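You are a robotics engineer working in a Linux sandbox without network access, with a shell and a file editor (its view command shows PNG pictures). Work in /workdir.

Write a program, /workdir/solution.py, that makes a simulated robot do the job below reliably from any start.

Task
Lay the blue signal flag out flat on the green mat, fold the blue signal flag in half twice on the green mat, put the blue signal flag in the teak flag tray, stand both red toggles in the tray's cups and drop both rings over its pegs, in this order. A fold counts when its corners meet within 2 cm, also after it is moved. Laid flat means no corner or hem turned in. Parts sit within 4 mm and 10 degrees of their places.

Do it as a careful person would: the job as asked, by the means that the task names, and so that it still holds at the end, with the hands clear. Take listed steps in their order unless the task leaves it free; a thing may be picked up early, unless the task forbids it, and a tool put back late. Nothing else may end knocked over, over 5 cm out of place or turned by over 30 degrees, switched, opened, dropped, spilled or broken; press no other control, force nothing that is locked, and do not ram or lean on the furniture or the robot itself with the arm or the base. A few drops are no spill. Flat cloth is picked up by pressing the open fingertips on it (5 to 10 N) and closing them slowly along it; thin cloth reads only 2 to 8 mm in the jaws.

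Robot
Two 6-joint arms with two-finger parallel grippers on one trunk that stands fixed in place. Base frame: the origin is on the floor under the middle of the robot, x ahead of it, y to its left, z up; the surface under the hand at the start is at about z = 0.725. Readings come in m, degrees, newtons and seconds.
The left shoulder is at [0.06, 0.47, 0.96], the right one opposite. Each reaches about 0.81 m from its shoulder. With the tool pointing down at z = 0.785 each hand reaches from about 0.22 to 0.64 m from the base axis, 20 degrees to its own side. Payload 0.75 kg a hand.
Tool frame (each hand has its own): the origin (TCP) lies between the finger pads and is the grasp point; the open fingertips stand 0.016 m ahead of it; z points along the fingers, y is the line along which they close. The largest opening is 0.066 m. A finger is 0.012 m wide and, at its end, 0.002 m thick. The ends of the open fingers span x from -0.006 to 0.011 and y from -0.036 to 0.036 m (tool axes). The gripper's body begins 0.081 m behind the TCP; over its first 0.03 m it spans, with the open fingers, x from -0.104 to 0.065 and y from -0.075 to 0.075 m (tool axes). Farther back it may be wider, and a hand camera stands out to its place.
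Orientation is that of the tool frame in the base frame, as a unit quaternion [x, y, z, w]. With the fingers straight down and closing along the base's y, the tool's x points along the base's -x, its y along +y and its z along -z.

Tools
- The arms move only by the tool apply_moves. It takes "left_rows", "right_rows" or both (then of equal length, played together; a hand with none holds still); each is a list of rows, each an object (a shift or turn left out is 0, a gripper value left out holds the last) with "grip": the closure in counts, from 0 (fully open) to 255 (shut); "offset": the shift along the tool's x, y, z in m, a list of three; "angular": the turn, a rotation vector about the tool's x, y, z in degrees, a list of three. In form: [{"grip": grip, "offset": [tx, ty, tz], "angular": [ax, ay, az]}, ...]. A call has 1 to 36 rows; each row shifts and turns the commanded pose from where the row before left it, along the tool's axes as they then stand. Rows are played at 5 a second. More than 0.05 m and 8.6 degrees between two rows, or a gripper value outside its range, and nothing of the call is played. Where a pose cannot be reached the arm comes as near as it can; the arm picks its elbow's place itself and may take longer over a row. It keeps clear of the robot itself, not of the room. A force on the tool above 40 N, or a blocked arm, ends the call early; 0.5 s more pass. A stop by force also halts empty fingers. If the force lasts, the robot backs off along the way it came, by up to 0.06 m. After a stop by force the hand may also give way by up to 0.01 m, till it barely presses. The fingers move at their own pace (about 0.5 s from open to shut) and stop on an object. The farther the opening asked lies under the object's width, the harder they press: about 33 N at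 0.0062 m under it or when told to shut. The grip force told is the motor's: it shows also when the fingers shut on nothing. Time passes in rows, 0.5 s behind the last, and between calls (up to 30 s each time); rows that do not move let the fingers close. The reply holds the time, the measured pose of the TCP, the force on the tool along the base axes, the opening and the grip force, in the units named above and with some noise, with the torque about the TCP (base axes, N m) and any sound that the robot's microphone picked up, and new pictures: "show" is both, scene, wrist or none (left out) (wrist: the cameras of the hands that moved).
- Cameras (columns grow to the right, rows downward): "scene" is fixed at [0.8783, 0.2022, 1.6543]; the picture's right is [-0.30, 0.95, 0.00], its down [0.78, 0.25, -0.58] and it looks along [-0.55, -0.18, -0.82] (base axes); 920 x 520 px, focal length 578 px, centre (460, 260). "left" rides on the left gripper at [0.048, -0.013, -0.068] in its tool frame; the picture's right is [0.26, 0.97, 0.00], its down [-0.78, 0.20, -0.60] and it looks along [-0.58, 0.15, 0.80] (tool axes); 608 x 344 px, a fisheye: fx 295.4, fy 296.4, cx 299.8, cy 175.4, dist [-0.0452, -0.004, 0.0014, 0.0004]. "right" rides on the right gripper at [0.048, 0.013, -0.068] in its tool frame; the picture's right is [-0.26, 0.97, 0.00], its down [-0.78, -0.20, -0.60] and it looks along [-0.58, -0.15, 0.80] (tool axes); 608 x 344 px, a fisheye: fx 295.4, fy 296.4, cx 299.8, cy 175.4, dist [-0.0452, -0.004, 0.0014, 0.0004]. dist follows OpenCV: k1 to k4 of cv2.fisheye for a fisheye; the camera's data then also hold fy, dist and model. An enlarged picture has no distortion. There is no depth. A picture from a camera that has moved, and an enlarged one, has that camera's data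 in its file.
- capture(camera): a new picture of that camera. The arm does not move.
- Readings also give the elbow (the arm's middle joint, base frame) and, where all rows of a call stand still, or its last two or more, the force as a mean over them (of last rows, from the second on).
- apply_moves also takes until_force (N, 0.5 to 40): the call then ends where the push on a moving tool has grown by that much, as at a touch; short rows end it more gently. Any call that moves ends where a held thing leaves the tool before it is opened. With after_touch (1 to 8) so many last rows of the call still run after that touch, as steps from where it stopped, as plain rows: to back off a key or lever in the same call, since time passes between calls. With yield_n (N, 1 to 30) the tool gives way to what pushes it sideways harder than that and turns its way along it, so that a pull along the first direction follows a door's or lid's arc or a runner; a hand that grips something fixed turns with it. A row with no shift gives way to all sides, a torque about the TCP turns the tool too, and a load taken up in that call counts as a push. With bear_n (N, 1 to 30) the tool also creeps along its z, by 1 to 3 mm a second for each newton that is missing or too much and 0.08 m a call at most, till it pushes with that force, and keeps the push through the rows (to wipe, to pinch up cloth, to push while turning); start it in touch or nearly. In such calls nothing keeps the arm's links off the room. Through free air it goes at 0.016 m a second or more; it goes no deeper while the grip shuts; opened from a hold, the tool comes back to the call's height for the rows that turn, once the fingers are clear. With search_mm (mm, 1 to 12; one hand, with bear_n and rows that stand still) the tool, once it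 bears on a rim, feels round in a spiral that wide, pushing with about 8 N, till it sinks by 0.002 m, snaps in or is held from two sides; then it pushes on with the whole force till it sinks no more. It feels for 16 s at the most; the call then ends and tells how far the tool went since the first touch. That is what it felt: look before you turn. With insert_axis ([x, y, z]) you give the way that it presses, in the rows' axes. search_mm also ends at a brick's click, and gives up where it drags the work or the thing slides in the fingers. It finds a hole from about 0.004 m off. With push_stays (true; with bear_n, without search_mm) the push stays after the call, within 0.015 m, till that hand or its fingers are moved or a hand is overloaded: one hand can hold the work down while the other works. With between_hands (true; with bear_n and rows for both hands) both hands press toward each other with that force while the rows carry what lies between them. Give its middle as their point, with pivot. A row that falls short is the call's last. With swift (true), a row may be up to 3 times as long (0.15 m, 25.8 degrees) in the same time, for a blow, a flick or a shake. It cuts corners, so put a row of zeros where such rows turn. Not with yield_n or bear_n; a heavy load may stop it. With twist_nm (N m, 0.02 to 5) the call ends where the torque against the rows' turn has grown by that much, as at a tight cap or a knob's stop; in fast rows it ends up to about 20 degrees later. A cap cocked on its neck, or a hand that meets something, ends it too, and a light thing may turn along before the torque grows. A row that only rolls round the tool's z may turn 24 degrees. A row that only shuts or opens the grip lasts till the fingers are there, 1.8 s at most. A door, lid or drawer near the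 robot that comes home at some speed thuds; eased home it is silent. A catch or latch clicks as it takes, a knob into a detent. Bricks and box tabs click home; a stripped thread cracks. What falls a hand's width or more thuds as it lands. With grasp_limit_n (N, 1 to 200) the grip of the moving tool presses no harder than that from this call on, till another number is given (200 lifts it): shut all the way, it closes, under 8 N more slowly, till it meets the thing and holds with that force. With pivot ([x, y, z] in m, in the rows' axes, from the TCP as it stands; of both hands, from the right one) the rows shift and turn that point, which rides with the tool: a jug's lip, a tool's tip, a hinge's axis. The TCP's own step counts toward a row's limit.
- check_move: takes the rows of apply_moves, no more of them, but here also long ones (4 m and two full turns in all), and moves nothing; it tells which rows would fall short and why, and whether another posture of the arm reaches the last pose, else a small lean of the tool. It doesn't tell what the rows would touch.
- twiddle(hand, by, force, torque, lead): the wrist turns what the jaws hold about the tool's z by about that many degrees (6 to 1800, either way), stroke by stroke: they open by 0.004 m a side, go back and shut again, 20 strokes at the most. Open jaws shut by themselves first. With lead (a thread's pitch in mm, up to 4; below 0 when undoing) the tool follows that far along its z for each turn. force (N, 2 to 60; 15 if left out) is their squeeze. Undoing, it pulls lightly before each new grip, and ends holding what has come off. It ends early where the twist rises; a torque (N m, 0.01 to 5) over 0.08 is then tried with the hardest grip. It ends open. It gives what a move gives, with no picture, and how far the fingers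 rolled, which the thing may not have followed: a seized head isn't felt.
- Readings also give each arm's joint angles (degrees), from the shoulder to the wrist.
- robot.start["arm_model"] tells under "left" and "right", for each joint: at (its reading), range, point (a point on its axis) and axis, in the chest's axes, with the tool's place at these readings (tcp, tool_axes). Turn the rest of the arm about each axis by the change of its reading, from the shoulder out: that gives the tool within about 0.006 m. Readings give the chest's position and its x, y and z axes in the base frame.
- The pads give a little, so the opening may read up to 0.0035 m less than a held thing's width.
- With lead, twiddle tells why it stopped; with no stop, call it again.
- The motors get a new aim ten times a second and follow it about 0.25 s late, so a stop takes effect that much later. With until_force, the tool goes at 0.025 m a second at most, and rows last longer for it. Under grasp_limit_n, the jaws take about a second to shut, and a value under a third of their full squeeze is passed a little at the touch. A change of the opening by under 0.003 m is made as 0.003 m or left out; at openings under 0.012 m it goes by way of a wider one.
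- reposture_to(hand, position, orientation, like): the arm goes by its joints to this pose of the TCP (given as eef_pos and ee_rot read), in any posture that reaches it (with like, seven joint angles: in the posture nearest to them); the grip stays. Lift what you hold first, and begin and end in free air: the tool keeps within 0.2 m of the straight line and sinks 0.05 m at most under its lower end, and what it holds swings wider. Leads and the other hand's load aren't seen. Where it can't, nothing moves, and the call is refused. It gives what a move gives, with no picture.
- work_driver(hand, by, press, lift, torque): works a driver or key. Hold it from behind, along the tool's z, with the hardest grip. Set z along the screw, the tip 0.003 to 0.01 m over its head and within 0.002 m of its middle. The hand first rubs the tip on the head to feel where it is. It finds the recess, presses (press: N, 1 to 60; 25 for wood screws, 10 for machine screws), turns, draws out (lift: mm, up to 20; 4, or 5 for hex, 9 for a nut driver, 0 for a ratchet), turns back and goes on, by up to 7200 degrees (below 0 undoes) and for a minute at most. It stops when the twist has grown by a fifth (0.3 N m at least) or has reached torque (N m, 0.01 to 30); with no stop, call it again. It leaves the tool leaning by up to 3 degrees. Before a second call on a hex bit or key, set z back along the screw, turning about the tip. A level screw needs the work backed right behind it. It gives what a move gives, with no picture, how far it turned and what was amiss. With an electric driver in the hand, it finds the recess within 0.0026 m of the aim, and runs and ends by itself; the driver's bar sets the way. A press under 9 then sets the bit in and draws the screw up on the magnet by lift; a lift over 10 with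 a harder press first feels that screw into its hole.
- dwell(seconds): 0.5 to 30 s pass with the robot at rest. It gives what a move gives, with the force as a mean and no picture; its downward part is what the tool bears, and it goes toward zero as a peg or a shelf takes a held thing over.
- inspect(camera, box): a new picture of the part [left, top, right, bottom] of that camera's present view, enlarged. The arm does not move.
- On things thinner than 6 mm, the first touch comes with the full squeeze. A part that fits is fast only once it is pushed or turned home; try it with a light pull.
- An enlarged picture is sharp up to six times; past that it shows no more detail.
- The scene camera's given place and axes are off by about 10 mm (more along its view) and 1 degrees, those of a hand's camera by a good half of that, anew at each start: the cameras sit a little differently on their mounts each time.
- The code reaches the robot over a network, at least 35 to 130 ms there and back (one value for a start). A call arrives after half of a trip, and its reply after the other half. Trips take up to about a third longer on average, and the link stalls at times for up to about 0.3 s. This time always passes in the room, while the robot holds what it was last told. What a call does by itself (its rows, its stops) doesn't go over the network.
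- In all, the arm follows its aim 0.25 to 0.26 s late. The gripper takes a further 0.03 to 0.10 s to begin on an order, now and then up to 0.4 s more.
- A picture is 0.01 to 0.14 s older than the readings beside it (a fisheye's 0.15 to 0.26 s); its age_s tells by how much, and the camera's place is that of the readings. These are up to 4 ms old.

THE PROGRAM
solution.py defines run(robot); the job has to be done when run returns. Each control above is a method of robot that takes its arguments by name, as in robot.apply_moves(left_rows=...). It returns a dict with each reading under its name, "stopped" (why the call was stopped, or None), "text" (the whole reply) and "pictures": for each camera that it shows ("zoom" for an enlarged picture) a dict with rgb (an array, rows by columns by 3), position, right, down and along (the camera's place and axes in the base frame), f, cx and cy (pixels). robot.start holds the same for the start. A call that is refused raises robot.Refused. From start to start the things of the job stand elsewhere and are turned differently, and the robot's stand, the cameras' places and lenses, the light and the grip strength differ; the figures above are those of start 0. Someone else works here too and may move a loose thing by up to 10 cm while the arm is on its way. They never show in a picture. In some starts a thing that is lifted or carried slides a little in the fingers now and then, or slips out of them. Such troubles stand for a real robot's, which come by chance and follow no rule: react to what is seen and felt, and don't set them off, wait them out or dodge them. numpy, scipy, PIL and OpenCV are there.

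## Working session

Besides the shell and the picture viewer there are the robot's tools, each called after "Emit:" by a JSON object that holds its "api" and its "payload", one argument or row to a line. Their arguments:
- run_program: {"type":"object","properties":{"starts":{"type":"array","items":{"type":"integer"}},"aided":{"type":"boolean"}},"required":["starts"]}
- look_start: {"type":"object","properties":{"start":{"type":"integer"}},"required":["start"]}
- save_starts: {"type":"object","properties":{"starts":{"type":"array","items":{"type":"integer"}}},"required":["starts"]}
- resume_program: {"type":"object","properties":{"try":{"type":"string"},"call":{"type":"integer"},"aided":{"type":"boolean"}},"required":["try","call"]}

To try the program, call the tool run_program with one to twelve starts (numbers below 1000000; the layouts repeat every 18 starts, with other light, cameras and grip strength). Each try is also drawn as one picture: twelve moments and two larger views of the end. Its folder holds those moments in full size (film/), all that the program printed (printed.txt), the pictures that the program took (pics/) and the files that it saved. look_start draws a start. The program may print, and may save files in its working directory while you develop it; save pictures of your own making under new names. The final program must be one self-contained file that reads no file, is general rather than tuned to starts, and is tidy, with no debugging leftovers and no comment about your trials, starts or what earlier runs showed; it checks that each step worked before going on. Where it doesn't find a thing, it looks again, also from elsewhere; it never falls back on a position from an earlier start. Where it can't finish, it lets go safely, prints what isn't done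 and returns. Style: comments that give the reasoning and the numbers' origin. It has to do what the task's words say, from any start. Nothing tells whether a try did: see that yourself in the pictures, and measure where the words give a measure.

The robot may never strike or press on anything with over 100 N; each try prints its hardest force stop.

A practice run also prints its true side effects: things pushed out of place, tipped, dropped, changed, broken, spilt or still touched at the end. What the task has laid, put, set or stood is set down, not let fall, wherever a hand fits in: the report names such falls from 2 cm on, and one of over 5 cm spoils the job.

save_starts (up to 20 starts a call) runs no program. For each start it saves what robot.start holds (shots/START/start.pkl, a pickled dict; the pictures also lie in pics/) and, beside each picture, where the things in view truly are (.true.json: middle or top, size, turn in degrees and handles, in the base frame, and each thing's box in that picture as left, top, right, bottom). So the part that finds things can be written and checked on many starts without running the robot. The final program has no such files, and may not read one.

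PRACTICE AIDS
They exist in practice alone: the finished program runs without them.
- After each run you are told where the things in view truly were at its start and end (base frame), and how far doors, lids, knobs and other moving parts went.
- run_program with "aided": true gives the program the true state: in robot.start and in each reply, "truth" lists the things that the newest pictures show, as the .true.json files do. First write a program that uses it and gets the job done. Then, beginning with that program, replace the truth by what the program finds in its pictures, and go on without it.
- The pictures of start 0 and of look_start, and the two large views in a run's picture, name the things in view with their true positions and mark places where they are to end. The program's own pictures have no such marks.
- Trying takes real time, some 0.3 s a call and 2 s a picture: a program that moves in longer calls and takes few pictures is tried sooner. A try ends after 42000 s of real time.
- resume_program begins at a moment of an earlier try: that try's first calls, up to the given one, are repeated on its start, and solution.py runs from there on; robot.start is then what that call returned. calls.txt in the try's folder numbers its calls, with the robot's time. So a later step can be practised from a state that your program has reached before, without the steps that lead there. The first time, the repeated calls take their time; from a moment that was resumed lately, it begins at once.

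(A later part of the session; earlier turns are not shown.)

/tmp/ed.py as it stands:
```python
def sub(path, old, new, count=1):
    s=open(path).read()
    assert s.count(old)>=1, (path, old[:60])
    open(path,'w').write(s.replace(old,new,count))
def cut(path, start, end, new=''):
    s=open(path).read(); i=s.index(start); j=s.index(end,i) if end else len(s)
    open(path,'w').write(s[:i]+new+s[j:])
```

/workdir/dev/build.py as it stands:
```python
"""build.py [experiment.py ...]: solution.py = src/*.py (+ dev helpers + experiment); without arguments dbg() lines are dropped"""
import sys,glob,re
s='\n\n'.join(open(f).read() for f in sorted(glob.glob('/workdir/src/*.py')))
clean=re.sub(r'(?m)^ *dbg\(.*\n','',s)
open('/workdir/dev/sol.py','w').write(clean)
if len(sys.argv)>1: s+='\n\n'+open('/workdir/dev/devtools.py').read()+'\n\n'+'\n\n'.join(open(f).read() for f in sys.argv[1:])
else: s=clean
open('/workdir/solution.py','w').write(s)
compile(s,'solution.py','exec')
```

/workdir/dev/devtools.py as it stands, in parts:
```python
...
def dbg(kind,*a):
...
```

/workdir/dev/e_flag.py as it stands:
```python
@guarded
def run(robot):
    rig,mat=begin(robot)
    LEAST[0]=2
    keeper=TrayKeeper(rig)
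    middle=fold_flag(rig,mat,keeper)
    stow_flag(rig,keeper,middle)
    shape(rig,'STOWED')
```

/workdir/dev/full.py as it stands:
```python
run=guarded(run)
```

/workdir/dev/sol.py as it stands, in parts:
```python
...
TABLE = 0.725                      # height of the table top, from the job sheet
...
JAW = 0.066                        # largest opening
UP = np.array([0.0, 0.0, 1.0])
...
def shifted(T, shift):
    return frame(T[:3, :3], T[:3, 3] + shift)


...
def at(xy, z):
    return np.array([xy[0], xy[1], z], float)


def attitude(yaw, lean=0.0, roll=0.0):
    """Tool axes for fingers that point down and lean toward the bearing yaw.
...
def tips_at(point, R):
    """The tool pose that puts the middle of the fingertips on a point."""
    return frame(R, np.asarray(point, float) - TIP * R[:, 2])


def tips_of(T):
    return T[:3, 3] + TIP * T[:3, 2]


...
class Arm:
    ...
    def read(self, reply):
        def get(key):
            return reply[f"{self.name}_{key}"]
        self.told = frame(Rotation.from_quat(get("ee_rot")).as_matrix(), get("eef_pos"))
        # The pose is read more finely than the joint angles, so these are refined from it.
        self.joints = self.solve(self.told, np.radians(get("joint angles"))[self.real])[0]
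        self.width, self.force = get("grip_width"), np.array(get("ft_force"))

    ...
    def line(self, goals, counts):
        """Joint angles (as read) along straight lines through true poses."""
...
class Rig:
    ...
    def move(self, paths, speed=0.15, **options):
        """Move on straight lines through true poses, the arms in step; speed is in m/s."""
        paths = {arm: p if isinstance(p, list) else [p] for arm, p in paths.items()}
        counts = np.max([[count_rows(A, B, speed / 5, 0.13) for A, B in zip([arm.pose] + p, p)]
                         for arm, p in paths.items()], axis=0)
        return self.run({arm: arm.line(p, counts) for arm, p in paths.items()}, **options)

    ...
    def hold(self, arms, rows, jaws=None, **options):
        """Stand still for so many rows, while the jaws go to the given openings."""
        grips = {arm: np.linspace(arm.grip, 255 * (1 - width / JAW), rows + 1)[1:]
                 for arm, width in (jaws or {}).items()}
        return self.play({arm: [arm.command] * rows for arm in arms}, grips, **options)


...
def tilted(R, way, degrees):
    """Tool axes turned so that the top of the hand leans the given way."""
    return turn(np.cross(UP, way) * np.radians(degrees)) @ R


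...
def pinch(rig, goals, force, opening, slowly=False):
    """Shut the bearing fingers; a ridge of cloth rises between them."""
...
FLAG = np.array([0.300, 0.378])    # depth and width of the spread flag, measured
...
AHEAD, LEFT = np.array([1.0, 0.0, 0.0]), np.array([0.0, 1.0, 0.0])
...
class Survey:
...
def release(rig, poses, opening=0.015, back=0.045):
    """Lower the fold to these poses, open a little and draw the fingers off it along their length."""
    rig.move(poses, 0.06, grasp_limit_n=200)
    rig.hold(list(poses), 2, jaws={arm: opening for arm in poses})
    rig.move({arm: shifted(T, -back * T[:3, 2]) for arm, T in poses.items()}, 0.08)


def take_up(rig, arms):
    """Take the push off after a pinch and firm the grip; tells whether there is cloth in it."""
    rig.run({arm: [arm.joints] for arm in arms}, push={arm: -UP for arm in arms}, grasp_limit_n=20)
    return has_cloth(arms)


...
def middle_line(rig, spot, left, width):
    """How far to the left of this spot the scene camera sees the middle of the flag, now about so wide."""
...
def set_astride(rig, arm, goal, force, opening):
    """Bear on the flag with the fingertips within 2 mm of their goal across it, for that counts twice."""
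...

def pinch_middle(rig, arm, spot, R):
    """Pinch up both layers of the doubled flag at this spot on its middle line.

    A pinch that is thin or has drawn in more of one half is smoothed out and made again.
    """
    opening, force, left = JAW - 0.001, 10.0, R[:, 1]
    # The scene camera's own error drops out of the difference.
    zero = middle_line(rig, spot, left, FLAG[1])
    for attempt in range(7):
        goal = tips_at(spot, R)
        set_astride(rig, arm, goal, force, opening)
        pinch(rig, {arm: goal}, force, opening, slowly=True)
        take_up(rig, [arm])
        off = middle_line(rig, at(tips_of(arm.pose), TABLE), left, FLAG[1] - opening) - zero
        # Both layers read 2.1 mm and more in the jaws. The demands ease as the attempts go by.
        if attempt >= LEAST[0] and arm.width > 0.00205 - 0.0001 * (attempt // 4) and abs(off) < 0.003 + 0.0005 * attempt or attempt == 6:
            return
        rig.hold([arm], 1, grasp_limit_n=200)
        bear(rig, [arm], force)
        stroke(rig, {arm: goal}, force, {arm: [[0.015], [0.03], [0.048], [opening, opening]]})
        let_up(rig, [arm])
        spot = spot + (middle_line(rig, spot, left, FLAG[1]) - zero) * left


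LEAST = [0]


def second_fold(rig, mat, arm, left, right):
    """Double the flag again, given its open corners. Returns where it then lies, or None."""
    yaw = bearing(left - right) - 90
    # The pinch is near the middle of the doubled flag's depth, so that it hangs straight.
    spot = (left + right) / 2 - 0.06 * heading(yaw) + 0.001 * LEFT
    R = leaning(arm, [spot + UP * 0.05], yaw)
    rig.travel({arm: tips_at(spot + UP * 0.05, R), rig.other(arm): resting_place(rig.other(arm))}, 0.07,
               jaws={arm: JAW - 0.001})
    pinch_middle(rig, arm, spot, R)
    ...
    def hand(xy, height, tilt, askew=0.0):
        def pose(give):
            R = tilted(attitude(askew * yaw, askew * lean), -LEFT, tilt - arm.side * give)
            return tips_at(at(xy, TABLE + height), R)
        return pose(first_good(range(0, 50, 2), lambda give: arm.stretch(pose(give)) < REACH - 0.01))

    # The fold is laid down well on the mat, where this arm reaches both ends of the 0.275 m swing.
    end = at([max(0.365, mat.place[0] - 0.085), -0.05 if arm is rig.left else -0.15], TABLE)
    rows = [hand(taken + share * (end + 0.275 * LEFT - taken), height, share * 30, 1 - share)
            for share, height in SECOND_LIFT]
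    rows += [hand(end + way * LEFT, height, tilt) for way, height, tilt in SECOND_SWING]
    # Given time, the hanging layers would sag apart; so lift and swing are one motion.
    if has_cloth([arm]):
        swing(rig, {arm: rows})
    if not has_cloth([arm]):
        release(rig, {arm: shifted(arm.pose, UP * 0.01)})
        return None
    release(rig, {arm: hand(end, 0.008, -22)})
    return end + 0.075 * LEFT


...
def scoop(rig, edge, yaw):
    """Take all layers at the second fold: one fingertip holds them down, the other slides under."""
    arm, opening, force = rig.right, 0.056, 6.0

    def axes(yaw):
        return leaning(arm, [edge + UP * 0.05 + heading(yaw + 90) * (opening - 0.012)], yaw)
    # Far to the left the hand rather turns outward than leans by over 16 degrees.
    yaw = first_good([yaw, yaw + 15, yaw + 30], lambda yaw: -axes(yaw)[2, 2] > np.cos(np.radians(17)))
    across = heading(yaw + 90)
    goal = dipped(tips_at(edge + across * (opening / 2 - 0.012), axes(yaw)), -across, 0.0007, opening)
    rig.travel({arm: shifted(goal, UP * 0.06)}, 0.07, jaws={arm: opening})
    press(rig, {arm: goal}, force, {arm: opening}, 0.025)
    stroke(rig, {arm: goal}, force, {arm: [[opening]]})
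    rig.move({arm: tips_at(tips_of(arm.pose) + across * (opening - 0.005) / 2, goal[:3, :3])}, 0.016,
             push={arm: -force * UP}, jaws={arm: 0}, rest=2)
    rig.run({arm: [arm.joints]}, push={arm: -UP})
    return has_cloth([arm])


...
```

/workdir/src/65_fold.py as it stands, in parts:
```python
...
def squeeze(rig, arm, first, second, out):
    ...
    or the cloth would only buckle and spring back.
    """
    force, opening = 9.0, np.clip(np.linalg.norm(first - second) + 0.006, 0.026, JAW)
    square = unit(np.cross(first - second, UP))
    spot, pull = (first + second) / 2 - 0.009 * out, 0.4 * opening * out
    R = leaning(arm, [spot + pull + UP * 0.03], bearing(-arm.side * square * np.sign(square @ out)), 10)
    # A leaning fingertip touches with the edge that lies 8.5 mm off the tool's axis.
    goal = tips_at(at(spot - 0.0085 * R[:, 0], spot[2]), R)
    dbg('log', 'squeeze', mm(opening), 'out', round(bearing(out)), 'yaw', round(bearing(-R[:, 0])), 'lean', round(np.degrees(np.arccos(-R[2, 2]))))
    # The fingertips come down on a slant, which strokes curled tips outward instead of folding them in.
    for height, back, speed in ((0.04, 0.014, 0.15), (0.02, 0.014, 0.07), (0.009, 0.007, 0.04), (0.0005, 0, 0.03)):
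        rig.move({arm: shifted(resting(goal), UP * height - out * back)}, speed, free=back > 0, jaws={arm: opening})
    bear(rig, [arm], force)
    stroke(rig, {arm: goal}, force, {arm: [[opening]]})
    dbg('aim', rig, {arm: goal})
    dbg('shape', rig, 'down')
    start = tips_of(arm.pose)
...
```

```bash
cd /workdir && for r in 047 052 054 055 056 057; do echo "=== $r"; for f in runs/${r}_start*/log.txt; do echo -n "$(basename $(dirname $f)|cut -c10-) "; grep -E '^Q (FOLD2|STOWED)' $f | awk '{printf "%s %s/%s %s  ", $2,$5,$7,$10}'; grep -E 'TROUBLE|Trace' $f | tr '\n' ' '; echo; done; done
```

```text
=== 047
235 FOLD2 25/24 [[1,1,6],[-11,9,7],[6,-8,1],[2,-2,12]]  STOWED 16/15 [[2,-4,21],[2,-3,9],[6,2,10],[-9,4,12]]  
236 FOLD2 27/26 [[2,-4,5],[-9,14,8],[11,-2,1],[-5,-7,12]]  STOWED 16/15 [[0,-2,10],[1,7,17],[0,3,8],[0,-8,19]]  
237 FOLD2 81/80 [[-13,20,6],[-12,17,3],[33,-46,1],[-10,10,14]]  STOWED 18/16 [[2,6,12],[-4,-2,6],[6,-8,6],[-4,5,15]]  
239 FOLD2 20/16 [[-3,3,7],[0,3,6],[9,-6,1],[-6,-1,14]]  STOWED 20/19 [[-1,3,18],[5,-3,15],[8,-2,15],[-11,2,21]]  
241 FOLD2 33/33 [[6,0,4],[-10,13,7],[11,-12,0],[-6,0,15]]  STOWED 16/15 [[7,5,15],[-7,0,8],[-1,-5,6],[0,-1,20]]  
243 FOLD2 27/27 [[9,2,4],[-16,10,4],[3,-9,0],[4,-2,11]]  STOWED 30/29 [[10,5,10],[-19,4,9],[2,-3,6],[8,-6,18]]  
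244 FOLD2 152/152 [[-44,34,16],[-44,34,16],[73,-63,11],[15,-6,13]]  STOWED 29/29 [[-6,4,8],[-13,5,6],[15,-1,6],[4,-9,19]]  
245 FOLD2 132/132 [[-42,43,8],[-56,8,0],[63,-37,1],[34,-12,13]]  STOWED 124/124 [[-33,16,23],[-66,9,6],[56,-15,6],[44,-11,17]]  
246 FOLD2 44/43 [[13,-8,3],[-20,20,8],[3,-4,1],[3,-8,14]]  STOWED 24/18 [[8,0,9],[-4,8,17],[2,2,7],[-6,-10,26]]  
248 FOLD2 27/24 [[-4,2,6],[-4,6,6],[14,-10,1],[-7,0,14]]  STOWED 20/13 [[4,-4,21],[-2,2,6],[4,-3,10],[-6,5,6]]  
249 FOLD2 27/26 [[0,5,6],[-9,7,6],[11,-10,1],[-2,-2,12]]  STOWED 20/11 [[-1,-2,26],[2,-2,10],[4,-2,8],[-5,5,24]]  
251 FOLD2 22/21 [[9,0,5],[-10,9,5],[1,-9,0],[2,1,13]]  STOWED 19/16 [[6,1,15],[-2,6,13],[1,-10,7],[-6,4,17]]  
=== 052
235 FOLD2 151/150 [[-77,-13,17],[-36,-23,0],[46,0,2],[66,35,35]]  STOWED 47/46 [[-10,3,27],[-12,-26,6],[1,18,18],[19,6,16]]  
236 FOLD2 42/42 [[-2,20,0],[-16,-16,0],[-4,-2,0],[23,-1,1]]  STOWED 18/11 [[-3,-1,25],[-2,0,7],[-2,-2,11],[7,3,12]]  
237 FOLD2 138/137 [[-58,-24,0],[-34,-9,0],[34,-15,0],[58,49,15]]  STOWED 118/115 [[-49,-32,7],[-38,-25,9],[51,25,33],[36,31,41]]  
239 FOLD2 28/28 [[1,1,1],[-11,-6,0],[-5,4,0],[16,3,0]]  STOWED 18/17 [[-1,8,12],[-2,-9,6],[-5,2,13],[8,-1,6]]  
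241 FOLD2 28/28 [[-16,1,0],[5,-12,0],[12,-3,0],[0,14,0]]  STOWED 31/31 [[-7,11,9],[5,-17,6],[10,-4,6],[-8,11,9]]  
243 FOLD2 143/142 [[-65,-28,2],[-29,2,0],[30,-7,1],[63,34,18]]  STOWED 34/33 [[-14,-13,16],[-1,1,6],[8,12,7],[7,0,7]]  
244 FOLD2 20/20 [[-3,2,0],[-3,-8,0],[-2,-3,0],[7,9,0]]  STOWED 14/14 [[-2,8,6],[-1,-6,6],[0,-5,7],[2,4,8]]  
245 FOLD2 36/36 [[-20,8,0],[0,-9,0],[4,-4,0],[16,3,0]]  STOWED 34/34 [[-20,9,6],[3,-6,6],[5,-2,6],[12,-1,6]]  
246 FOLD2 25/25 [[-6,3,0],[-6,-8,0],[-2,-3,0],[13,9,0]]  STOWED 17/17 [[-7,8,9],[-3,-4,6],[3,-6,6],[7,2,9]]  
248 FOLD2 37/37 [[-21,-10,0],[15,-1,0],[13,5,0],[-7,5,0]]  STOWED 19/18 [[-11,-2,9],[4,-8,6],[2,4,6],[5,7,14]]  
249 FOLD2 44/44 [[-14,14,0],[-6,-7,0],[-3,0,0],[24,-8,2]]  STOWED 32/32 [[-9,15,6],[-3,-5,6],[-4,-2,6],[15,-7,9]]  
251 FOLD2 36/36 [[-20,-1,0],[6,-3,0],[16,3,0],[-2,1,0]]  STOWED 34/34 [[-18,9,10],[5,-5,6],[13,-5,6],[1,1,6]]  
=== 054
235 FOLD2 37/37 [[-2,12,4],[-9,1,1],[14,-22,2],[-4,8,12]]  STOWED 16/16 [[6,2,11],[-8,-3,6],[5,-7,7],[-2,7,10]]  
236 FOLD2 22/22 [[9,1,3],[-13,2,2],[1,-6,0],[4,2,13]]  STOWED 26/26 [[11,-5,7],[-13,6,7],[-1,-3,6],[4,2,18]]  
237 FOLD2 21/21 [[7,-3,5],[-10,8,7],[1,2,2],[2,-9,12]]  STOWED 7/7 [[2,-1,14],[-2,2,11],[0,2,10],[1,-4,10]]  
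239 FOLD2 22/18 [[-5,3,9],[4,3,9],[10,-3,1],[-8,-3,14]]  STOWED 14/11 [[-3,1,17],[3,1,15],[6,-1,9],[-5,-2,18]]  
241 FOLD2 25/24 [[2,7,9],[-11,4,6],[8,-11,1],[2,-2,16]]  STOWED 14/13 [[6,3,9],[-3,-7,7],[0,3,7],[-2,0,6]]  
243 FOLD2 31/31 [[10,-5,4],[-14,15,6],[1,-3,1],[4,-8,11]]  TROUBLE the flag's corners are not to be seen 
244 FOLD2 35/32 [[-6,3,7],[-1,9,8],[17,-13,1],[-12,1,14]]  STOWED 19/17 [[1,-1,15],[1,3,15],[7,-1,8],[-10,0,17]]  
245 FOLD2 51/51 [[20,-23,6],[-11,18,8],[-10,13,1],[0,-8,14]]  TROUBLE a place is out of reach 
246 FOLD2 33/32 [[21,-6,5],[-8,5,2],[-3,-3,0],[-9,4,11]]  STOWED 35/34 [[20,-10,15],[-9,9,7],[-4,-1,6],[-8,2,16]]  
248 FOLD2 27/25 [[0,-6,7],[-4,15,11],[14,-3,2],[-10,-6,14]]  STOWED 29/28 [[-2,-8,22],[4,11,16],[11,6,7],[-13,-8,15]]  
249 TROUBLE the flag does not lie flat 
251 FOLD2 64/63 [[13,-4,7],[-11,36,7],[-7,-27,0],[4,-6,13]]  STOWED 16/12 [[2,-3,9],[-2,6,10],[0,4,11],[-2,-6,21]]  
=== 055
235 
=== 056
236 
=== 057
235 FOLD2 70/69 [[11,-26,12],[-8,33,8],[2,28,2],[-5,-36,19]]  STOWED 64/64 [[-3,-19,6],[8,23,15],[12,26,14],[-18,-30,24]]  
236 FOLD2 188/187 [[45,76,2],[-59,-42,0],[-24,-98,22],[38,64,12]]  TROUBLE the second fold does not come about 
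237 FOLD2 40/39 [[1,7,5],[-5,1,2],[18,-14,0],[-15,6,12]]  STOWED 25/17 [[6,-5,26],[-4,-2,14],[8,4,13],[-10,3,31]]  
239 FOLD2 78/76 [[-7,-1,36],[20,42,25],[-19,-9,0],[7,-33,40]]  STOWED 69/67 [[6,-12,17],[11,28,42],[-23,21,7],[6,-39,25]]  
241 FOLD2 102/102 [[18,49,2],[-24,-44,1],[-9,-41,1],[17,35,12]]  STOWED 105/105 [[-11,52,7],[0,-51,8],[15,-43,10],[-5,42,16]]  
243 Traceback (most recent call last): 
244 FOLD2 102/102 [[1,-52,8],[-5,50,9],[21,35,7],[-16,-33,17]]  TROUBLE the flag's corners are not to be seen 
245 FOLD2 26/26 [[9,10,2],[-11,-7,1],[0,-13,0],[1,9,13]]  STOWED 30/30 [[7,16,8],[-1,-13,7],[6,-9,6],[-12,5,10]]  
246 FOLD2 52/52 [[19,16,2],[-27,-10,1],[-7,-21,0],[14,14,12]]  STOWED 52/52 [[15,19,7],[-21,-15,9],[-2,-27,6],[8,24,9]]  
248 FOLD2 144/144 [[19,73,3],[-25,-59,1],[-6,-69,1],[12,55,11]]  STOWED 134/134 [[-6,68,8],[-4,-55,9],[18,-64,7],[-9,52,14]]  
249 FOLD2 47/47 [[-1,-20,6],[-4,22,14],[5,22,14],[-1,-24,15]]  STOWED 47/47 [[-14,-16,13],[12,7,23],[19,17,6],[-17,-8,14]]  
251 FOLD2 45/45 [[21,-6,4],[-24,-7,1],[5,7,3],[-2,6,14]]  STOWED 28/28 [[7,-1,9],[-17,-11,8],[5,5,7],[4,7,10]]  
```

```bash
cd /workdir && cat /tmp/ed.py && python3 - <<'E'
exec(open('/tmp/ed.py').read())
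p='/workdir/src/65_fold.py'
cut(p,'def pinch_middle(rig, arm, spot, R):','def second_fold(','''def pinch_middle(rig, arm, spot, R):
    """Pinch up both layers of the doubled flag at this spot on its middle line.

    Returns the width that is then left of it to hang down.
    """
    opening, force, left = JAW - 0.001, 10.0, R[:, 1]
    # The scene camera's own error drops out of the difference.
    width, zero = FLAG[1], middle_line(rig, spot, left, FLAG[1])
    for again in (False, True):
        goal, width = tips_at(spot, R), width - opening
        set_astride(rig, arm, goal, force, opening)
        pinch(rig, {arm: goal}, force, opening, slowly=True)
        take_up(rig, [arm])
        spot = at(tips_of(arm.pose), TABLE)
        off = middle_line(rig, spot, left, width) - zero
        dbg('clamp', rig, arm, off, zero)
        # Both layers read 2.1 mm and more in the jaws.
        if again or arm.width > 0.00205 and abs(off) < 0.006:
            return width
        # A thin or lopsided pinch is left standing as a ridge; a second one astride of it takes all.
        rig.move({arm: shifted(arm.pose, UP * 0.009)}, 0.04, grasp_limit_n=200)
        rig.hold([arm], 3, jaws={arm: opening})
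        spot = spot + (middle_line(rig, spot, left, width) - zero) * left
        dbg('clamp', rig, arm, (spot - tips_of(arm.pose)) @ left, zero)


''')
sub(p,'''    pinch_middle(rig, arm, spot, R)
    taken, lean = tips_of(arm.pose), np.degrees(np.arccos(-R[2, 2]))

    def hand(xy, height, tilt, askew=0.0):
        def pose(give):
            R = tilted(attitude(askew * yaw, askew * lean), -LEFT, tilt - arm.side * give)
            return tips_at(at(xy, TABLE + height), R)
''','''    # The swing is made for what one pinch leaves hanging, and shrinks with that.
    scale = pinch_middle(rig, arm, spot, R) / (FLAG[1] - JAW)
    taken, lean, stride = tips_of(arm.pose), lean_of(R), (1 + scale) / 2 * LEFT

    def hand(xy, height, tilt, askew=0.0):
        def pose(give):
            R = tilted(attitude(askew * yaw, askew * lean), -LEFT, tilt - arm.side * give)
            return tips_at(at(xy, TABLE + max(height * scale, min(height, 0.022))), R)
''')
sub(p,'(end + 0.275 * LEFT - taken)','(end + 0.275 * stride - taken)')
sub(p,'hand(end + way * LEFT, height, tilt)','hand(end + way * stride, height, tilt)')
sub(p,'''    release(rig, {arm: hand(end, 0.008, -22)})
''','''    release(rig, {arm: hand(end, 0.008, -22)}, *((0.015, 0.045) if scale > 0.9 else (0.025, 0.06)))
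''')
sub(p,"return end + 0.075 * LEFT","return end + 0.075 * stride")
sub(p,"'lean', round(np.degrees(np.arccos(-R[2, 2]))))","'lean', round(lean_of(R)))")
sub(p,"lambda yaw: -axes(yaw)[2, 2] > np.cos(np.radians(17)))","lambda yaw: lean_of(axes(yaw)) < 17)")
sub('/workdir/dev/e_flag.py',"    LEAST[0]=2\n","")
E
grep -n "def attitude" -A14 src/10_geom.py; grep -n "LEAST\|middle_line" dev/*.py | grep -v "^dev/sol.py" | head
```

```text
def sub(path, old, new, count=1):
    s=open(path).read()
    assert s.count(old)>=1, (path, old[:60])
    open(path,'w').write(s.replace(old,new,count))
def cut(path, start, end, new=''):
    s=open(path).read(); i=s.index(start); j=s.index(end,i) if end else len(s)
    open(path,'w').write(s[:i]+new+s[j:])
71:def attitude(yaw, lean=0.0, roll=0.0):
72-    """Tool axes for fingers that point down and lean toward the bearing yaw.
73-
74-    The jaws close square to that bearing, and the hand camera looks along it.
75-    """
76-    fingers_down = np.diag([-1.0, 1.0, -1.0])
77-    return Rotation.from_euler("ZYX", [yaw, -lean, roll], degrees=True).as_matrix() @ fingers_down
78-
79-
80-def tips_at(point, R):
81-    """The tool pose that puts the middle of the fingertips on a point."""
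82-    return frame(R, np.asarray(point, float) - TIP * R[:, 2])
83-
84-
85-def tips_of(T):
dev/dry9.py:38:S.Arm.width=property(lambda s:0.0022,lambda s,v:None); offs=iter([0,.008,0.003,0.0]+[0]*20); S.middle_line=lambda *a:next(offs); S.clamp=lambda *a:None
```

```bash
cd /workdir && python3 - <<'E'
exec(open('/tmp/ed.py').read())
sub('/workdir/src/10_geom.py','''def tips_at(point, R):''','''def lean_of(R):
    """By how many degrees the fingers point off the plumb line."""
    return np.degrees(np.arctan2(np.hypot(*R[:2, 2]), -R[2, 2]))


def tips_at(point, R):''')
E
cat dev/dry9.py | cut -c1-220; python3 dev/build.py dev/full.py && python3 dev/lint.py && for l in 0 1 12 14; do python3 dev/dry9.py $l 2>&1 | tail -4; done
```

```text
import sys,os; st=int(sys.argv[1]); d=f'/tmp/fake_start{st}'; os.makedirs(d,exist_ok=True); os.chdir(d); sys.path[:0]=['/workdir','/workdir/dev']
import solution as S, numpy as np, pickle
from fake import Fake
f=Fake(st%18); f.S=S; f.arms={h:S.Arm(h,f.start) for h in('left','right')}
for a in f.arms.values(): a.felt=0
f.start['stopped']=f.r['stopped']=None
S.STIFFNESS=S.STIFFNESS*1e4; S.STICTION=S.STICTION*1e-3; S.bear=lambda *a:None
mx,my=[t for t in f.start['truth'] if t['name']=='green mat'][0]['top'][:2]
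S.calibrate=lambda rig:S.Mat(mx,my,0); S.calibrated=lambda *a:None
class B:
    def bulge(s,p,o,a=0): return 0.003
seq=iter([[0,.13,0,.18],[.03,.01,.02,.01],[0.005,.01,.06,.01],[0,.01,0,.04],[0,.04,0,.01],None])
class Sv:
    def __init__(s,rig,mat,exp):
        S.view_sides(rig,exp); sh=next(seq); s.flat=sh is None; s.short=np.array(sh or [0,0,0,0.]); s.borders={a:B() for a in rig.arms}
        P=np.array([c.point for c in S.flat_corners(S.choose_place(rig,mat))])
        if s.short[1]>0.1: P=np.array([[-.133,.122,0],[-.142,-.132,0],[.158,-.124,0],[.162,.071,0]])+[mx,my,.725]
        else: P[3,0]-=s.short[0]; P[2,0]-=s.short[2]; P[3,1]-=s.short[3]; P[0,1]-=s.short[1]
        s.corners=S.corners_from(P); s.width=0.25 if s.short[1]>0.1 else 0.37
S.Survey=Sv
class K:
    def __init__(s,r): s.tray=S.Tray([0.4,my-0.42,0.2])
    def find(s): return s.tray
    def make_room(s,*a): pass
    def put_back(s): pass
S.TrayKeeper=K; S.PartMover.stow=lambda *a:None
S.Corner.seen=lambda s,*a,**k:s
ff=S.folded_flag
def folded(rig,m):
    try: ff(rig,m)
    except S.Trouble: pass
    return np.array([[m[0]+a,m[1]+b,0.737] for a in np.arange(-.07,.07,.005) for b in np.arange(-.07,.075,.005)])
S.folded_flag=folded
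n=[0]
def lc(v,near,out):
    n[0]+=1; d=[.02,.012,.009,.004,.01,.004,.004,.004][n[0]-1]; t=np.cross(S.UP,S.heading(62)); return [near+t*d],[near-t*d]
S.loose_corners=lc
S.Arm.width=property(lambda s:0.0022,lambda s,v:None); offs=iter([0,.008,0.003,0.0]+[0]*20); S.middle_line=lambda *a:next(offs); S.clamp=lambda *a:None
S.shape=S.pinched=S.pairs=lambda *a:None
gaps=[]
play=S.Rig.play
def pl(s,c,*a,**k):
    for i in range(len(next(iter(c.values())))):
        P={x:(x.chain(c[x][i])[0] if x in c else x.pose) for x in s.arms}
        g=(min(S.platform_gap(T) for T in P.values()),S.hand_gap(*P.values()),min(S.apply(T,S.BODY_POINTS)[:,2].min() for T in P.values())-.725)
        if g[0]<0.008 or g[1]<0.015 or g[2]<0.015: S.log('   CLOSE',S.mm(g),[S.mm(S.tips_of(T)) for T in P.values()],sys._getframe(3).f_code.co_name,sys._getframe(2).f_code.co_name)
    return play(s,c,*a,**k)
S.Rig.play=pl
S.run(f); print(st,mx,my,f.r['t']); print(''.join(l for l in open('log.txt') if not l.startswith(('Q ','P ','S ','PINCH','     stroke','   V','   aim','   tips','   grip','   folded','   bundle'))))
   squeeze 30 out 42 yaw 62 lean 12
   squeeze 26 out 42 yaw 62 lean 14
   squeeze 26 out 53 yaw 62 lean 10

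   squeeze 30 out 42 yaw 62 lean 14
   squeeze 26 out 42 yaw 62 lean 18
   squeeze 26 out 53 yaw 62 lean 10

   squeeze 30 out 42 yaw -118 lean 10
   squeeze 26 out 42 yaw -118 lean 10
   squeeze 26 out 53 yaw 62 lean 10

   squeeze 30 out 42 yaw 62 lean 14
   squeeze 26 out 42 yaw 62 lean 18
   squeeze 26 out 53 yaw 62 lean 10
```

```bash
cd /workdir && python3 dev/build.py dev/full.py && cp -r src src_058
```

```text
(no output)
```

Emit:
{"api": "run_program", "payload": {
  "starts": [252,253,254,255,256,257,258,259,260,261,262,263],
  "aided": true
}}

```text
start 252: the program ran to its end; ended at 416 s after 314 calls; force stops 0; side effects: none; picture: runs/058_start252/film.png
truly, at the start (base frame, m): blue signal flag middle [0.416, 0.02, 0.732], its own corners [[0.277, 0.141, 0.725], [0.268, -0.113, 0.736], [0.568, -0.105, 0.725], [0.572, 0.09, 0.727]], 63% lying open; green mat top [0.415, 0.005, 0.725], turned -90.0 degrees; teak flag tray inside top [0.408, -0.359, 0.731], turned -66.0 degrees; teak flag tray middle [0.385, -0.369, 0.741], turned -66.0 degrees; flag toggle middle [0.268, 0.445, 0.747], turned 27.0 degrees; halyard ring middle [0.282, 0.4, 0.735], turned -65.0 degrees; flag toggle middle [0.329, 0.341, 0.756], turned -42.0 degrees; halyard ring middle [0.374, 0.336, 0.737], turned -177.0 degrees; toggle board middle [0.314, 0.325, 0.733], turned -98.0 degrees
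truly, at the end (base frame, m): blue signal flag middle [0.408, -0.381, 0.738], its own corners [[0.429, -0.285, 0.737], [0.427, -0.291, 0.734], [0.427, -0.288, 0.732], [0.433, -0.289, 0.733]], 17% lying open; green mat top [0.415, 0.005, 0.725], turned -90.0 degrees; teak flag tray inside top [0.409, -0.356, 0.731], turned -67.0 degrees; teak flag tray middle [0.386, -0.366, 0.741], turned -67.0 degrees; flag toggle middle [0.239, -0.327, 0.757], turned -26.0 degrees; halyard ring middle [0.288, -0.443, 0.738], turned -147.0 degrees; flag toggle middle [0.263, -0.382, 0.757], turned -96.0 degrees; halyard ring middle [0.313, -0.498, 0.738], turned 67.0 degrees; toggle board middle [0.314, 0.325, 0.733], turned -98.0 degrees
All done.

start 253: the program ran to its end; ended at 522 s after 383 calls; force stops 0; side effects: none; picture: runs/058_start253/film.png
truly, at the start (base frame, m): blue signal flag middle [0.466, -0.03, 0.732], its own corners [[0.327, 0.091, 0.725], [0.318, -0.163, 0.736], [0.618, -0.155, 0.725], [0.622, 0.04, 0.727]], 63% lying open; green mat top [0.465, -0.045, 0.725], turned -90.0 degrees; teak flag tray inside top [0.512, -0.373, 0.731], turned -96.0 degrees; teak flag tray middle [0.487, -0.371, 0.741], turned -96.0 degrees; flag toggle middle [0.302, 0.32, 0.734], turned 84.0 degrees; halyard ring middle [0.382, 0.382, 0.728], turned -20.0 degrees; flag toggle middle [0.498, 0.3, 0.734], turned -92.0 degrees; halyard ring middle [0.351, 0.215, 0.737], turned 100.0 degrees; toggle board middle [0.394, 0.277, 0.733], turned -94.0 degrees
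truly, at the end (base frame, m): blue signal flag middle [0.504, -0.398, 0.739], its own corners [[0.576, -0.327, 0.736], [0.571, -0.332, 0.736], [0.572, -0.336, 0.735], [0.567, -0.333, 0.745]], 16% lying open; green mat top [0.465, -0.045, 0.725], turned -90.0 degrees; teak flag tray inside top [0.518, -0.373, 0.731], turned -97.0 degrees; teak flag tray middle [0.493, -0.37, 0.741], turned -97.0 degrees; flag toggle middle [0.379, -0.322, 0.757], turned 103.0 degrees; halyard ring middle [0.37, -0.387, 0.738], turned -91.0 degrees; flag toggle middle [0.385, -0.262, 0.757], turned 56.0 degrees; halyard ring middle [0.363, -0.447, 0.738], turned 36.0 degrees; toggle board middle [0.391, 0.275, 0.733], turned -95.0 degrees
All done.

start 254: the program ran to its end; ended at 413 s after 331 calls; force stops 0; side effects: none; picture: runs/058_start254/film.png
truly, at the start (base frame, m): blue signal flag middle [0.416, 0.07, 0.732], its own corners [[0.277, 0.191, 0.725], [0.268, -0.063, 0.736], [0.568, -0.055, 0.725], [0.572, 0.14, 0.727]], 63% lying open; green mat top [0.415, 0.055, 0.725], turned -90.0 degrees; teak flag tray inside top [0.47, -0.278, 0.731], turned -106.0 degrees; teak flag tray middle [0.446, -0.271, 0.741], turned -106.0 degrees; flag toggle middle [0.272, 0.475, 0.747], turned -56.0 degrees; halyard ring middle [0.261, 0.421, 0.728], turned -168.0 degrees; flag toggle middle [0.381, 0.326, 0.756], turned -105.0 degrees; halyard ring middle [0.289, 0.363, 0.737], turned -153.0 degrees; toggle board middle [0.35, 0.385, 0.733], turned -90.0 degrees
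truly, at the end (base frame, m): blue signal flag middle [0.459, -0.305, 0.738], its own corners [[0.55, -0.27, 0.731], [0.536, -0.273, 0.732], [0.536, -0.265, 0.732], [0.541, -0.27, 0.745]], 16% lying open; green mat top [0.415, 0.055, 0.725], turned -90.0 degrees; teak flag tray inside top [0.472, -0.281, 0.731], turned -108.0 degrees; teak flag tray middle [0.448, -0.274, 0.741], turned -108.0 degrees; flag toggle middle [0.363, -0.147, 0.757], turned -159.0 degrees; halyard ring middle [0.307, -0.325, 0.738], turned 147.0 degrees; flag toggle middle [0.344, -0.205, 0.757], turned 179.0 degrees; halyard ring middle [0.323, -0.267, 0.738], turned 122.0 degrees; toggle board middle [0.35, 0.385, 0.733], turned -90.0 degrees
All done.

start 255: the program ran to its end; ended at 473 s after 379 calls; force stops 0; side effects: none; picture: runs/058_start255/film.png
truly, at the start (base frame, m): blue signal flag middle [0.416, -0.03, 0.732], its own corners [[0.277, 0.091, 0.725], [0.268, -0.163, 0.736], [0.568, -0.155, 0.725], [0.572, 0.04, 0.727]], 63% lying open; green mat top [0.415, -0.045, 0.725], turned -90.0 degrees; teak flag tray inside top [0.394, -0.436, 0.731], turned -101.0 degrees; teak flag tray middle [0.369, -0.431, 0.741], turned -101.0 degrees; flag toggle middle [0.297, 0.31, 0.734], turned -86.0 degrees; halyard ring middle [0.353, 0.386, 0.728], turned -95.0 degrees; flag toggle middle [0.429, 0.309, 0.756], turned 125.0 degrees; halyard ring middle [0.327, 0.241, 0.737], turned 90.0 degrees; toggle board middle [0.389, 0.27, 0.733], turned -91.0 degrees
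truly, at the end (base frame, m): blue signal flag middle [0.383, -0.456, 0.74], its own corners [[0.452, -0.395, 0.734], [0.449, -0.4, 0.731], [0.452, -0.408, 0.735], [0.456, -0.401, 0.735]], 14% lying open; green mat top [0.415, -0.045, 0.725], turned -90.0 degrees; teak flag tray inside top [0.404, -0.438, 0.731], turned -103.0 degrees; teak flag tray middle [0.38, -0.432, 0.741], turned -103.0 degrees; flag toggle middle [0.272, -0.371, 0.757], turned -86.0 degrees; halyard ring middle [0.257, -0.433, 0.738], turned -169.0 degrees; flag toggle middle [0.286, -0.312, 0.757], turned 21.0 degrees; halyard ring middle [0.242, -0.491, 0.738], turned -2.0 degrees; toggle board middle [0.382, 0.266, 0.733], turned -88.0 degrees
All done.

start 256: the program ran to its end; ended at 440 s after 353 calls; force stops 0; side effects: none; picture: runs/058_start256/film.png
truly, at the start (base frame, m): blue signal flag middle [0.416, -0.03, 0.732], its own corners [[0.277, 0.091, 0.725], [0.268, -0.163, 0.736], [0.568, -0.155, 0.725], [0.572, 0.04, 0.727]], 63% lying open; green mat top [0.415, -0.045, 0.725], turned -90.0 degrees; teak flag tray inside top [0.422, -0.342, 0.731], turned -88.0 degrees; teak flag tray middle [0.397, -0.343, 0.741], turned -88.0 degrees; flag toggle middle [0.364, 0.338, 0.756], turned -177.0 degrees; halyard ring middle [0.373, 0.386, 0.728], turned -152.0 degrees; flag toggle middle [0.33, 0.276, 0.756], turned 63.0 degrees; halyard ring middle [0.31, 0.213, 0.737], turned 137.0 degrees; toggle board middle [0.345, 0.278, 0.733], turned -84.0 degrees
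truly, at the end (base frame, m): blue signal flag middle [0.443, -0.316, 0.737], its own corners [[0.524, -0.284, 0.743], [0.503, -0.278, 0.733], [0.5, -0.266, 0.733], [0.52, -0.307, 0.745]], 14% lying open; green mat top [0.415, -0.045, 0.725], turned -90.0 degrees; teak flag tray inside top [0.428, -0.34, 0.731], turned -88.0 degrees; teak flag tray middle [0.403, -0.341, 0.741], turned -88.0 degrees; flag toggle middle [0.28, -0.25, 0.757], turned 85.0 degrees; halyard ring middle [0.284, -0.375, 0.738], turned 64.0 degrees; flag toggle middle [0.282, -0.31, 0.757], turned -26.0 degrees; halyard ring middle [0.285, -0.435, 0.738], turned 167.0 degrees; toggle board middle [0.344, 0.281, 0.733], turned -85.0 degrees
All done.

start 257: the program ran to its end; ended at 477 s after 383 calls; force stops 0; side effects: none; picture: runs/058_start257/film.png
truly, at the start (base frame, m): blue signal flag middle [0.416, -0.03, 0.732], its own corners [[0.277, 0.091, 0.725], [0.268, -0.163, 0.736], [0.568, -0.155, 0.725], [0.572, 0.04, 0.727]], 63% lying open; green mat top [0.415, -0.045, 0.725], turned -90.0 degrees; teak flag tray inside top [0.41, -0.312, 0.731], turned -85.0 degrees; teak flag tray middle [0.385, -0.314, 0.741], turned -85.0 degrees; flag toggle middle [0.276, 0.396, 0.747], turned 141.0 degrees; halyard ring middle [0.334, 0.378, 0.728], turned -102.0 degrees; flag toggle middle [0.368, 0.281, 0.756], turned 175.0 degrees; halyard ring middle [0.416, 0.356, 0.734], turned -18.0 degrees; toggle board middle [0.35, 0.285, 0.733], turned -90.0 degrees
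truly, at the end (base frame, m): blue signal flag middle [0.452, -0.31, 0.737], its own corners [[0.518, -0.287, 0.734], [0.502, -0.296, 0.732], [0.505, -0.295, 0.731], [0.518, -0.287, 0.737]], 10% lying open; green mat top [0.415, -0.045, 0.725], turned -90.0 degrees; teak flag tray inside top [0.415, -0.311, 0.731], turned -86.0 degrees; teak flag tray middle [0.39, -0.313, 0.741], turned -86.0 degrees; flag toggle middle [0.263, -0.228, 0.757], turned 42.0 degrees; halyard ring middle [0.279, -0.411, 0.738], turned -102.0 degrees; flag toggle middle [0.268, -0.288, 0.757], turned 89.0 degrees; halyard ring middle [0.272, -0.353, 0.738], turned 33.0 degrees; toggle board middle [0.349, 0.285, 0.733], turned -90.0 degrees
All done.

start 258: the program ran to its end; ended at 506 s after 406 calls; force stops 0; side effects: none; picture: runs/058_start258/film.png
truly, at the start (base frame, m): blue signal flag middle [0.416, -0.03, 0.732], its own corners [[0.277, 0.091, 0.725], [0.268, -0.163, 0.736], [0.568, -0.155, 0.725], [0.572, 0.04, 0.727]], 63% lying open; green mat top [0.415, -0.045, 0.725], turned -90.0 degrees; teak flag tray inside top [0.438, -0.355, 0.731], turned -107.0 degrees; teak flag tray middle [0.414, -0.348, 0.741], turned -107.0 degrees; flag toggle middle [0.255, 0.336, 0.734], turned 96.0 degrees; halyard ring middle [0.384, 0.367, 0.728], turned 154.0 degrees; flag toggle middle [0.446, 0.286, 0.734], turned 96.0 degrees; halyard ring middle [0.39, 0.223, 0.737], turned 133.0 degrees; toggle board middle [0.35, 0.285, 0.733], turned -90.0 degrees
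truly, at the end (base frame, m): blue signal flag middle [0.467, -0.373, 0.737], its own corners [[0.533, -0.327, 0.736], [0.534, -0.339, 0.732], [0.521, -0.326, 0.732], [0.541, -0.365, 0.732]], 15% lying open; green mat top [0.415, -0.045, 0.725], turned -90.0 degrees; teak flag tray inside top [0.449, -0.362, 0.731], turned -108.0 degrees; teak flag tray middle [0.425, -0.355, 0.741], turned -108.0 degrees; flag toggle middle [0.341, -0.228, 0.757], turned -173.0 degrees; halyard ring middle [0.284, -0.404, 0.738], turned 84.0 degrees; flag toggle middle [0.322, -0.285, 0.757], turned 159.0 degrees; halyard ring middle [0.301, -0.347, 0.738], turned 43.0 degrees; toggle board middle [0.345, 0.281, 0.733], turned -91.0 degrees
All done.

start 259: the program ran to its end; ended at 458 s after 343 calls; force stops 0; side effects: none; picture: runs/058_start259/film.png
truly, at the start (base frame, m): blue signal flag middle [0.416, 0.07, 0.733], its own corners [[0.277, 0.192, 0.725], [0.267, -0.061, 0.735], [0.565, -0.05, 0.743], [0.572, 0.14, 0.727]], 62% lying open; green mat top [0.415, 0.055, 0.725], turned -90.0 degrees; teak flag tray inside top [0.468, -0.207, 0.731], turned -70.0 degrees; teak flag tray middle [0.445, -0.216, 0.741], turned -70.0 degrees; flag toggle middle [0.323, 0.516, 0.747], turned -12.0 degrees; halyard ring middle [0.268, 0.481, 0.728], turned -68.0 degrees; flag toggle middle [0.355, 0.326, 0.756], turned 142.0 degrees; halyard ring middle [0.403, 0.383, 0.737], turned -159.0 degrees; toggle board middle [0.352, 0.358, 0.733], turned -88.0 degrees
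truly, at the end (base frame, m): blue signal flag middle [0.472, -0.22, 0.739], its own corners [[0.501, -0.145, 0.736], [0.486, -0.16, 0.732], [0.502, -0.145, 0.732], [0.485, -0.142, 0.736]], 15% lying open; green mat top [0.415, 0.055, 0.725], turned -90.0 degrees; teak flag tray inside top [0.472, -0.206, 0.731], turned -69.0 degrees; teak flag tray middle [0.448, -0.215, 0.741], turned -69.0 degrees; flag toggle middle [0.303, -0.17, 0.757], turned -140.0 degrees; halyard ring middle [0.349, -0.287, 0.738], turned -75.0 degrees; flag toggle middle [0.325, -0.226, 0.757], turned 66.0 degrees; halyard ring middle [0.372, -0.342, 0.738], turned 174.0 degrees; toggle board middle [0.35, 0.352, 0.733], turned -89.0 degrees
All done.

start 260: the program ran to its end; ended at 445 s after 369 calls; force stops 1, the hardest at 42 N; side effects: none; picture: runs/058_start260/film.png
truly, at the start (base frame, m): blue signal flag middle [0.416, -0.03, 0.732], its own corners [[0.277, 0.091, 0.725], [0.268, -0.163, 0.736], [0.568, -0.155, 0.725], [0.572, 0.04, 0.727]], 63% lying open; green mat top [0.415, -0.045, 0.725], turned -90.0 degrees; teak flag tray inside top [0.459, -0.347, 0.731], turned -100.0 degrees; teak flag tray middle [0.434, -0.343, 0.741], turned -100.0 degrees; flag toggle middle [0.34, 0.346, 0.756], turned -167.0 degrees; halyard ring middle [0.254, 0.368, 0.728], turned -29.0 degrees; flag toggle middle [0.36, 0.224, 0.756], turned -50.0 degrees; halyard ring middle [0.286, 0.218, 0.735], turned -90.0 degrees; toggle board middle [0.35, 0.285, 0.733], turned -90.0 degrees
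truly, at the end (base frame, m): blue signal flag middle [0.48, -0.366, 0.738], its own corners [[0.539, -0.329, 0.732], [0.534, -0.337, 0.734], [0.546, -0.333, 0.732], [0.527, -0.324, 0.74]], 14% lying open; green mat top [0.415, -0.045, 0.725], turned -90.0 degrees; teak flag tray inside top [0.466, -0.351, 0.731], turned -100.0 degrees; teak flag tray middle [0.442, -0.347, 0.741], turned -100.0 degrees; flag toggle middle [0.34, -0.233, 0.757], turned 67.0 degrees; halyard ring middle [0.318, -0.358, 0.738], turned -90.0 degrees; flag toggle middle [0.33, -0.293, 0.757], turned -129.0 degrees; halyard ring middle [0.307, -0.416, 0.738], turned -49.0 degrees; toggle board middle [0.351, 0.285, 0.733], turned -90.0 degrees
All done.

start 261: the program ran to its end; ended at 426 s after 338 calls; force stops 0; side effects: none; picture: runs/058_start261/film.png
truly, at the start (base frame, m): blue signal flag middle [0.416, 0.07, 0.732], its own corners [[0.277, 0.191, 0.725], [0.268, -0.063, 0.736], [0.568, -0.055, 0.725], [0.572, 0.14, 0.727]], 63% lying open; green mat top [0.415, 0.055, 0.725], turned -90.0 degrees; teak flag tray inside top [0.438, -0.302, 0.731], turned -63.0 degrees; teak flag tray middle [0.416, -0.314, 0.741], turned -63.0 degrees; flag toggle middle [0.254, 0.485, 0.747], turned -100.0 degrees; halyard ring middle [0.353, 0.441, 0.737], turned 67.0 degrees; flag toggle middle [0.252, 0.315, 0.734], turned 90.0 degrees; halyard ring middle [0.341, 0.323, 0.737], turned -137.0 degrees; toggle board middle [0.343, 0.381, 0.733], turned -84.0 degrees
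truly, at the end (base frame, m): blue signal flag middle [0.446, -0.326, 0.739], its own corners [[0.465, -0.231, 0.74], [0.46, -0.231, 0.733], [0.465, -0.227, 0.733], [0.471, -0.239, 0.745]], 17% lying open; green mat top [0.415, 0.055, 0.725], turned -90.0 degrees; teak flag tray inside top [0.441, -0.304, 0.731], turned -63.0 degrees; teak flag tray middle [0.418, -0.315, 0.741], turned -63.0 degrees; flag toggle middle [0.268, -0.286, 0.757], turned 162.0 degrees; halyard ring middle [0.355, -0.451, 0.738], turned 0.0 degrees; flag toggle middle [0.296, -0.34, 0.757], turned -87.0 degrees; halyard ring middle [0.325, -0.398, 0.738], turned 175.0 degrees; toggle board middle [0.344, 0.39, 0.733], turned -84.0 degrees
All done.

start 262: the program ran to its end; ended at 443 s after 366 calls; force stops 0; side effects: none; picture: runs/058_start262/film.png
truly, at the start (base frame, m): blue signal flag middle [0.416, -0.03, 0.732], its own corners [[0.277, 0.091, 0.725], [0.268, -0.163, 0.736], [0.568, -0.155, 0.725], [0.572, 0.04, 0.727]], 63% lying open; green mat top [0.415, -0.045, 0.725], turned -90.0 degrees; teak flag tray inside top [0.389, -0.426, 0.731], turned -88.0 degrees; teak flag tray middle [0.364, -0.427, 0.741], turned -88.0 degrees; flag toggle middle [0.379, 0.378, 0.747], turned 138.0 degrees; halyard ring middle [0.304, 0.405, 0.728], turned 136.0 degrees; flag toggle middle [0.424, 0.211, 0.756], turned 82.0 degrees; halyard ring middle [0.333, 0.211, 0.744], turned -73.0 degrees; toggle board middle [0.354, 0.251, 0.733], turned -73.0 degrees
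truly, at the end (base frame, m): blue signal flag middle [0.371, -0.453, 0.738], its own corners [[0.444, -0.384, 0.732], [0.431, -0.425, 0.737], [0.44, -0.403, 0.731], [0.433, -0.384, 0.732]], 15% lying open; green mat top [0.415, -0.045, 0.725], turned -90.0 degrees; teak flag tray inside top [0.391, -0.428, 0.731], turned -89.0 degrees; teak flag tray middle [0.366, -0.428, 0.741], turned -89.0 degrees; flag toggle middle [0.245, -0.335, 0.757], turned 31.0 degrees; halyard ring middle [0.245, -0.459, 0.738], turned 13.0 degrees; flag toggle middle [0.246, -0.395, 0.757], turned 12.0 degrees; halyard ring middle [0.246, -0.521, 0.738], turned -142.0 degrees; toggle board middle [0.354, 0.251, 0.733], turned -73.0 degrees
All done.

start 263: the program ran to its end; ended at 416 s after 328 calls; force stops 0; side effects: none; picture: runs/058_start263/film.png
truly, at the start (base frame, m): blue signal flag middle [0.416, 0.07, 0.732], its own corners [[0.277, 0.191, 0.725], [0.268, -0.063, 0.736], [0.568, -0.055, 0.725], [0.572, 0.14, 0.727]], 63% lying open; green mat top [0.415, 0.055, 0.725], turned -90.0 degrees; teak flag tray inside top [0.442, -0.31, 0.731], turned -82.0 degrees; teak flag tray middle [0.417, -0.313, 0.741], turned -82.0 degrees; flag toggle middle [0.313, 0.499, 0.747], turned -75.0 degrees; halyard ring middle [0.26, 0.478, 0.728], turned -14.0 degrees; flag toggle middle [0.401, 0.323, 0.756], turned 74.0 degrees; halyard ring middle [0.28, 0.316, 0.734], turned 148.0 degrees; toggle board middle [0.351, 0.381, 0.733], turned -91.0 degrees
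truly, at the end (base frame, m): blue signal flag middle [0.44, -0.323, 0.739], its own corners [[0.486, -0.243, 0.744], [0.493, -0.245, 0.738], [0.494, -0.242, 0.731], [0.486, -0.244, 0.744]], 18% lying open; green mat top [0.415, 0.055, 0.725], turned -90.0 degrees; teak flag tray inside top [0.447, -0.309, 0.731], turned -82.0 degrees; teak flag tray middle [0.422, -0.312, 0.741], turned -82.0 degrees; flag toggle middle [0.29, -0.236, 0.757], turned -176.0 degrees; halyard ring middle [0.316, -0.42, 0.738], turned 11.0 degrees; flag toggle middle [0.299, -0.296, 0.757], turned 2.0 degrees; halyard ring middle [0.309, -0.361, 0.738], turned -51.0 degrees; toggle board middle [0.35, 0.381, 0.733], turned -91.0 degrees
All done.
```

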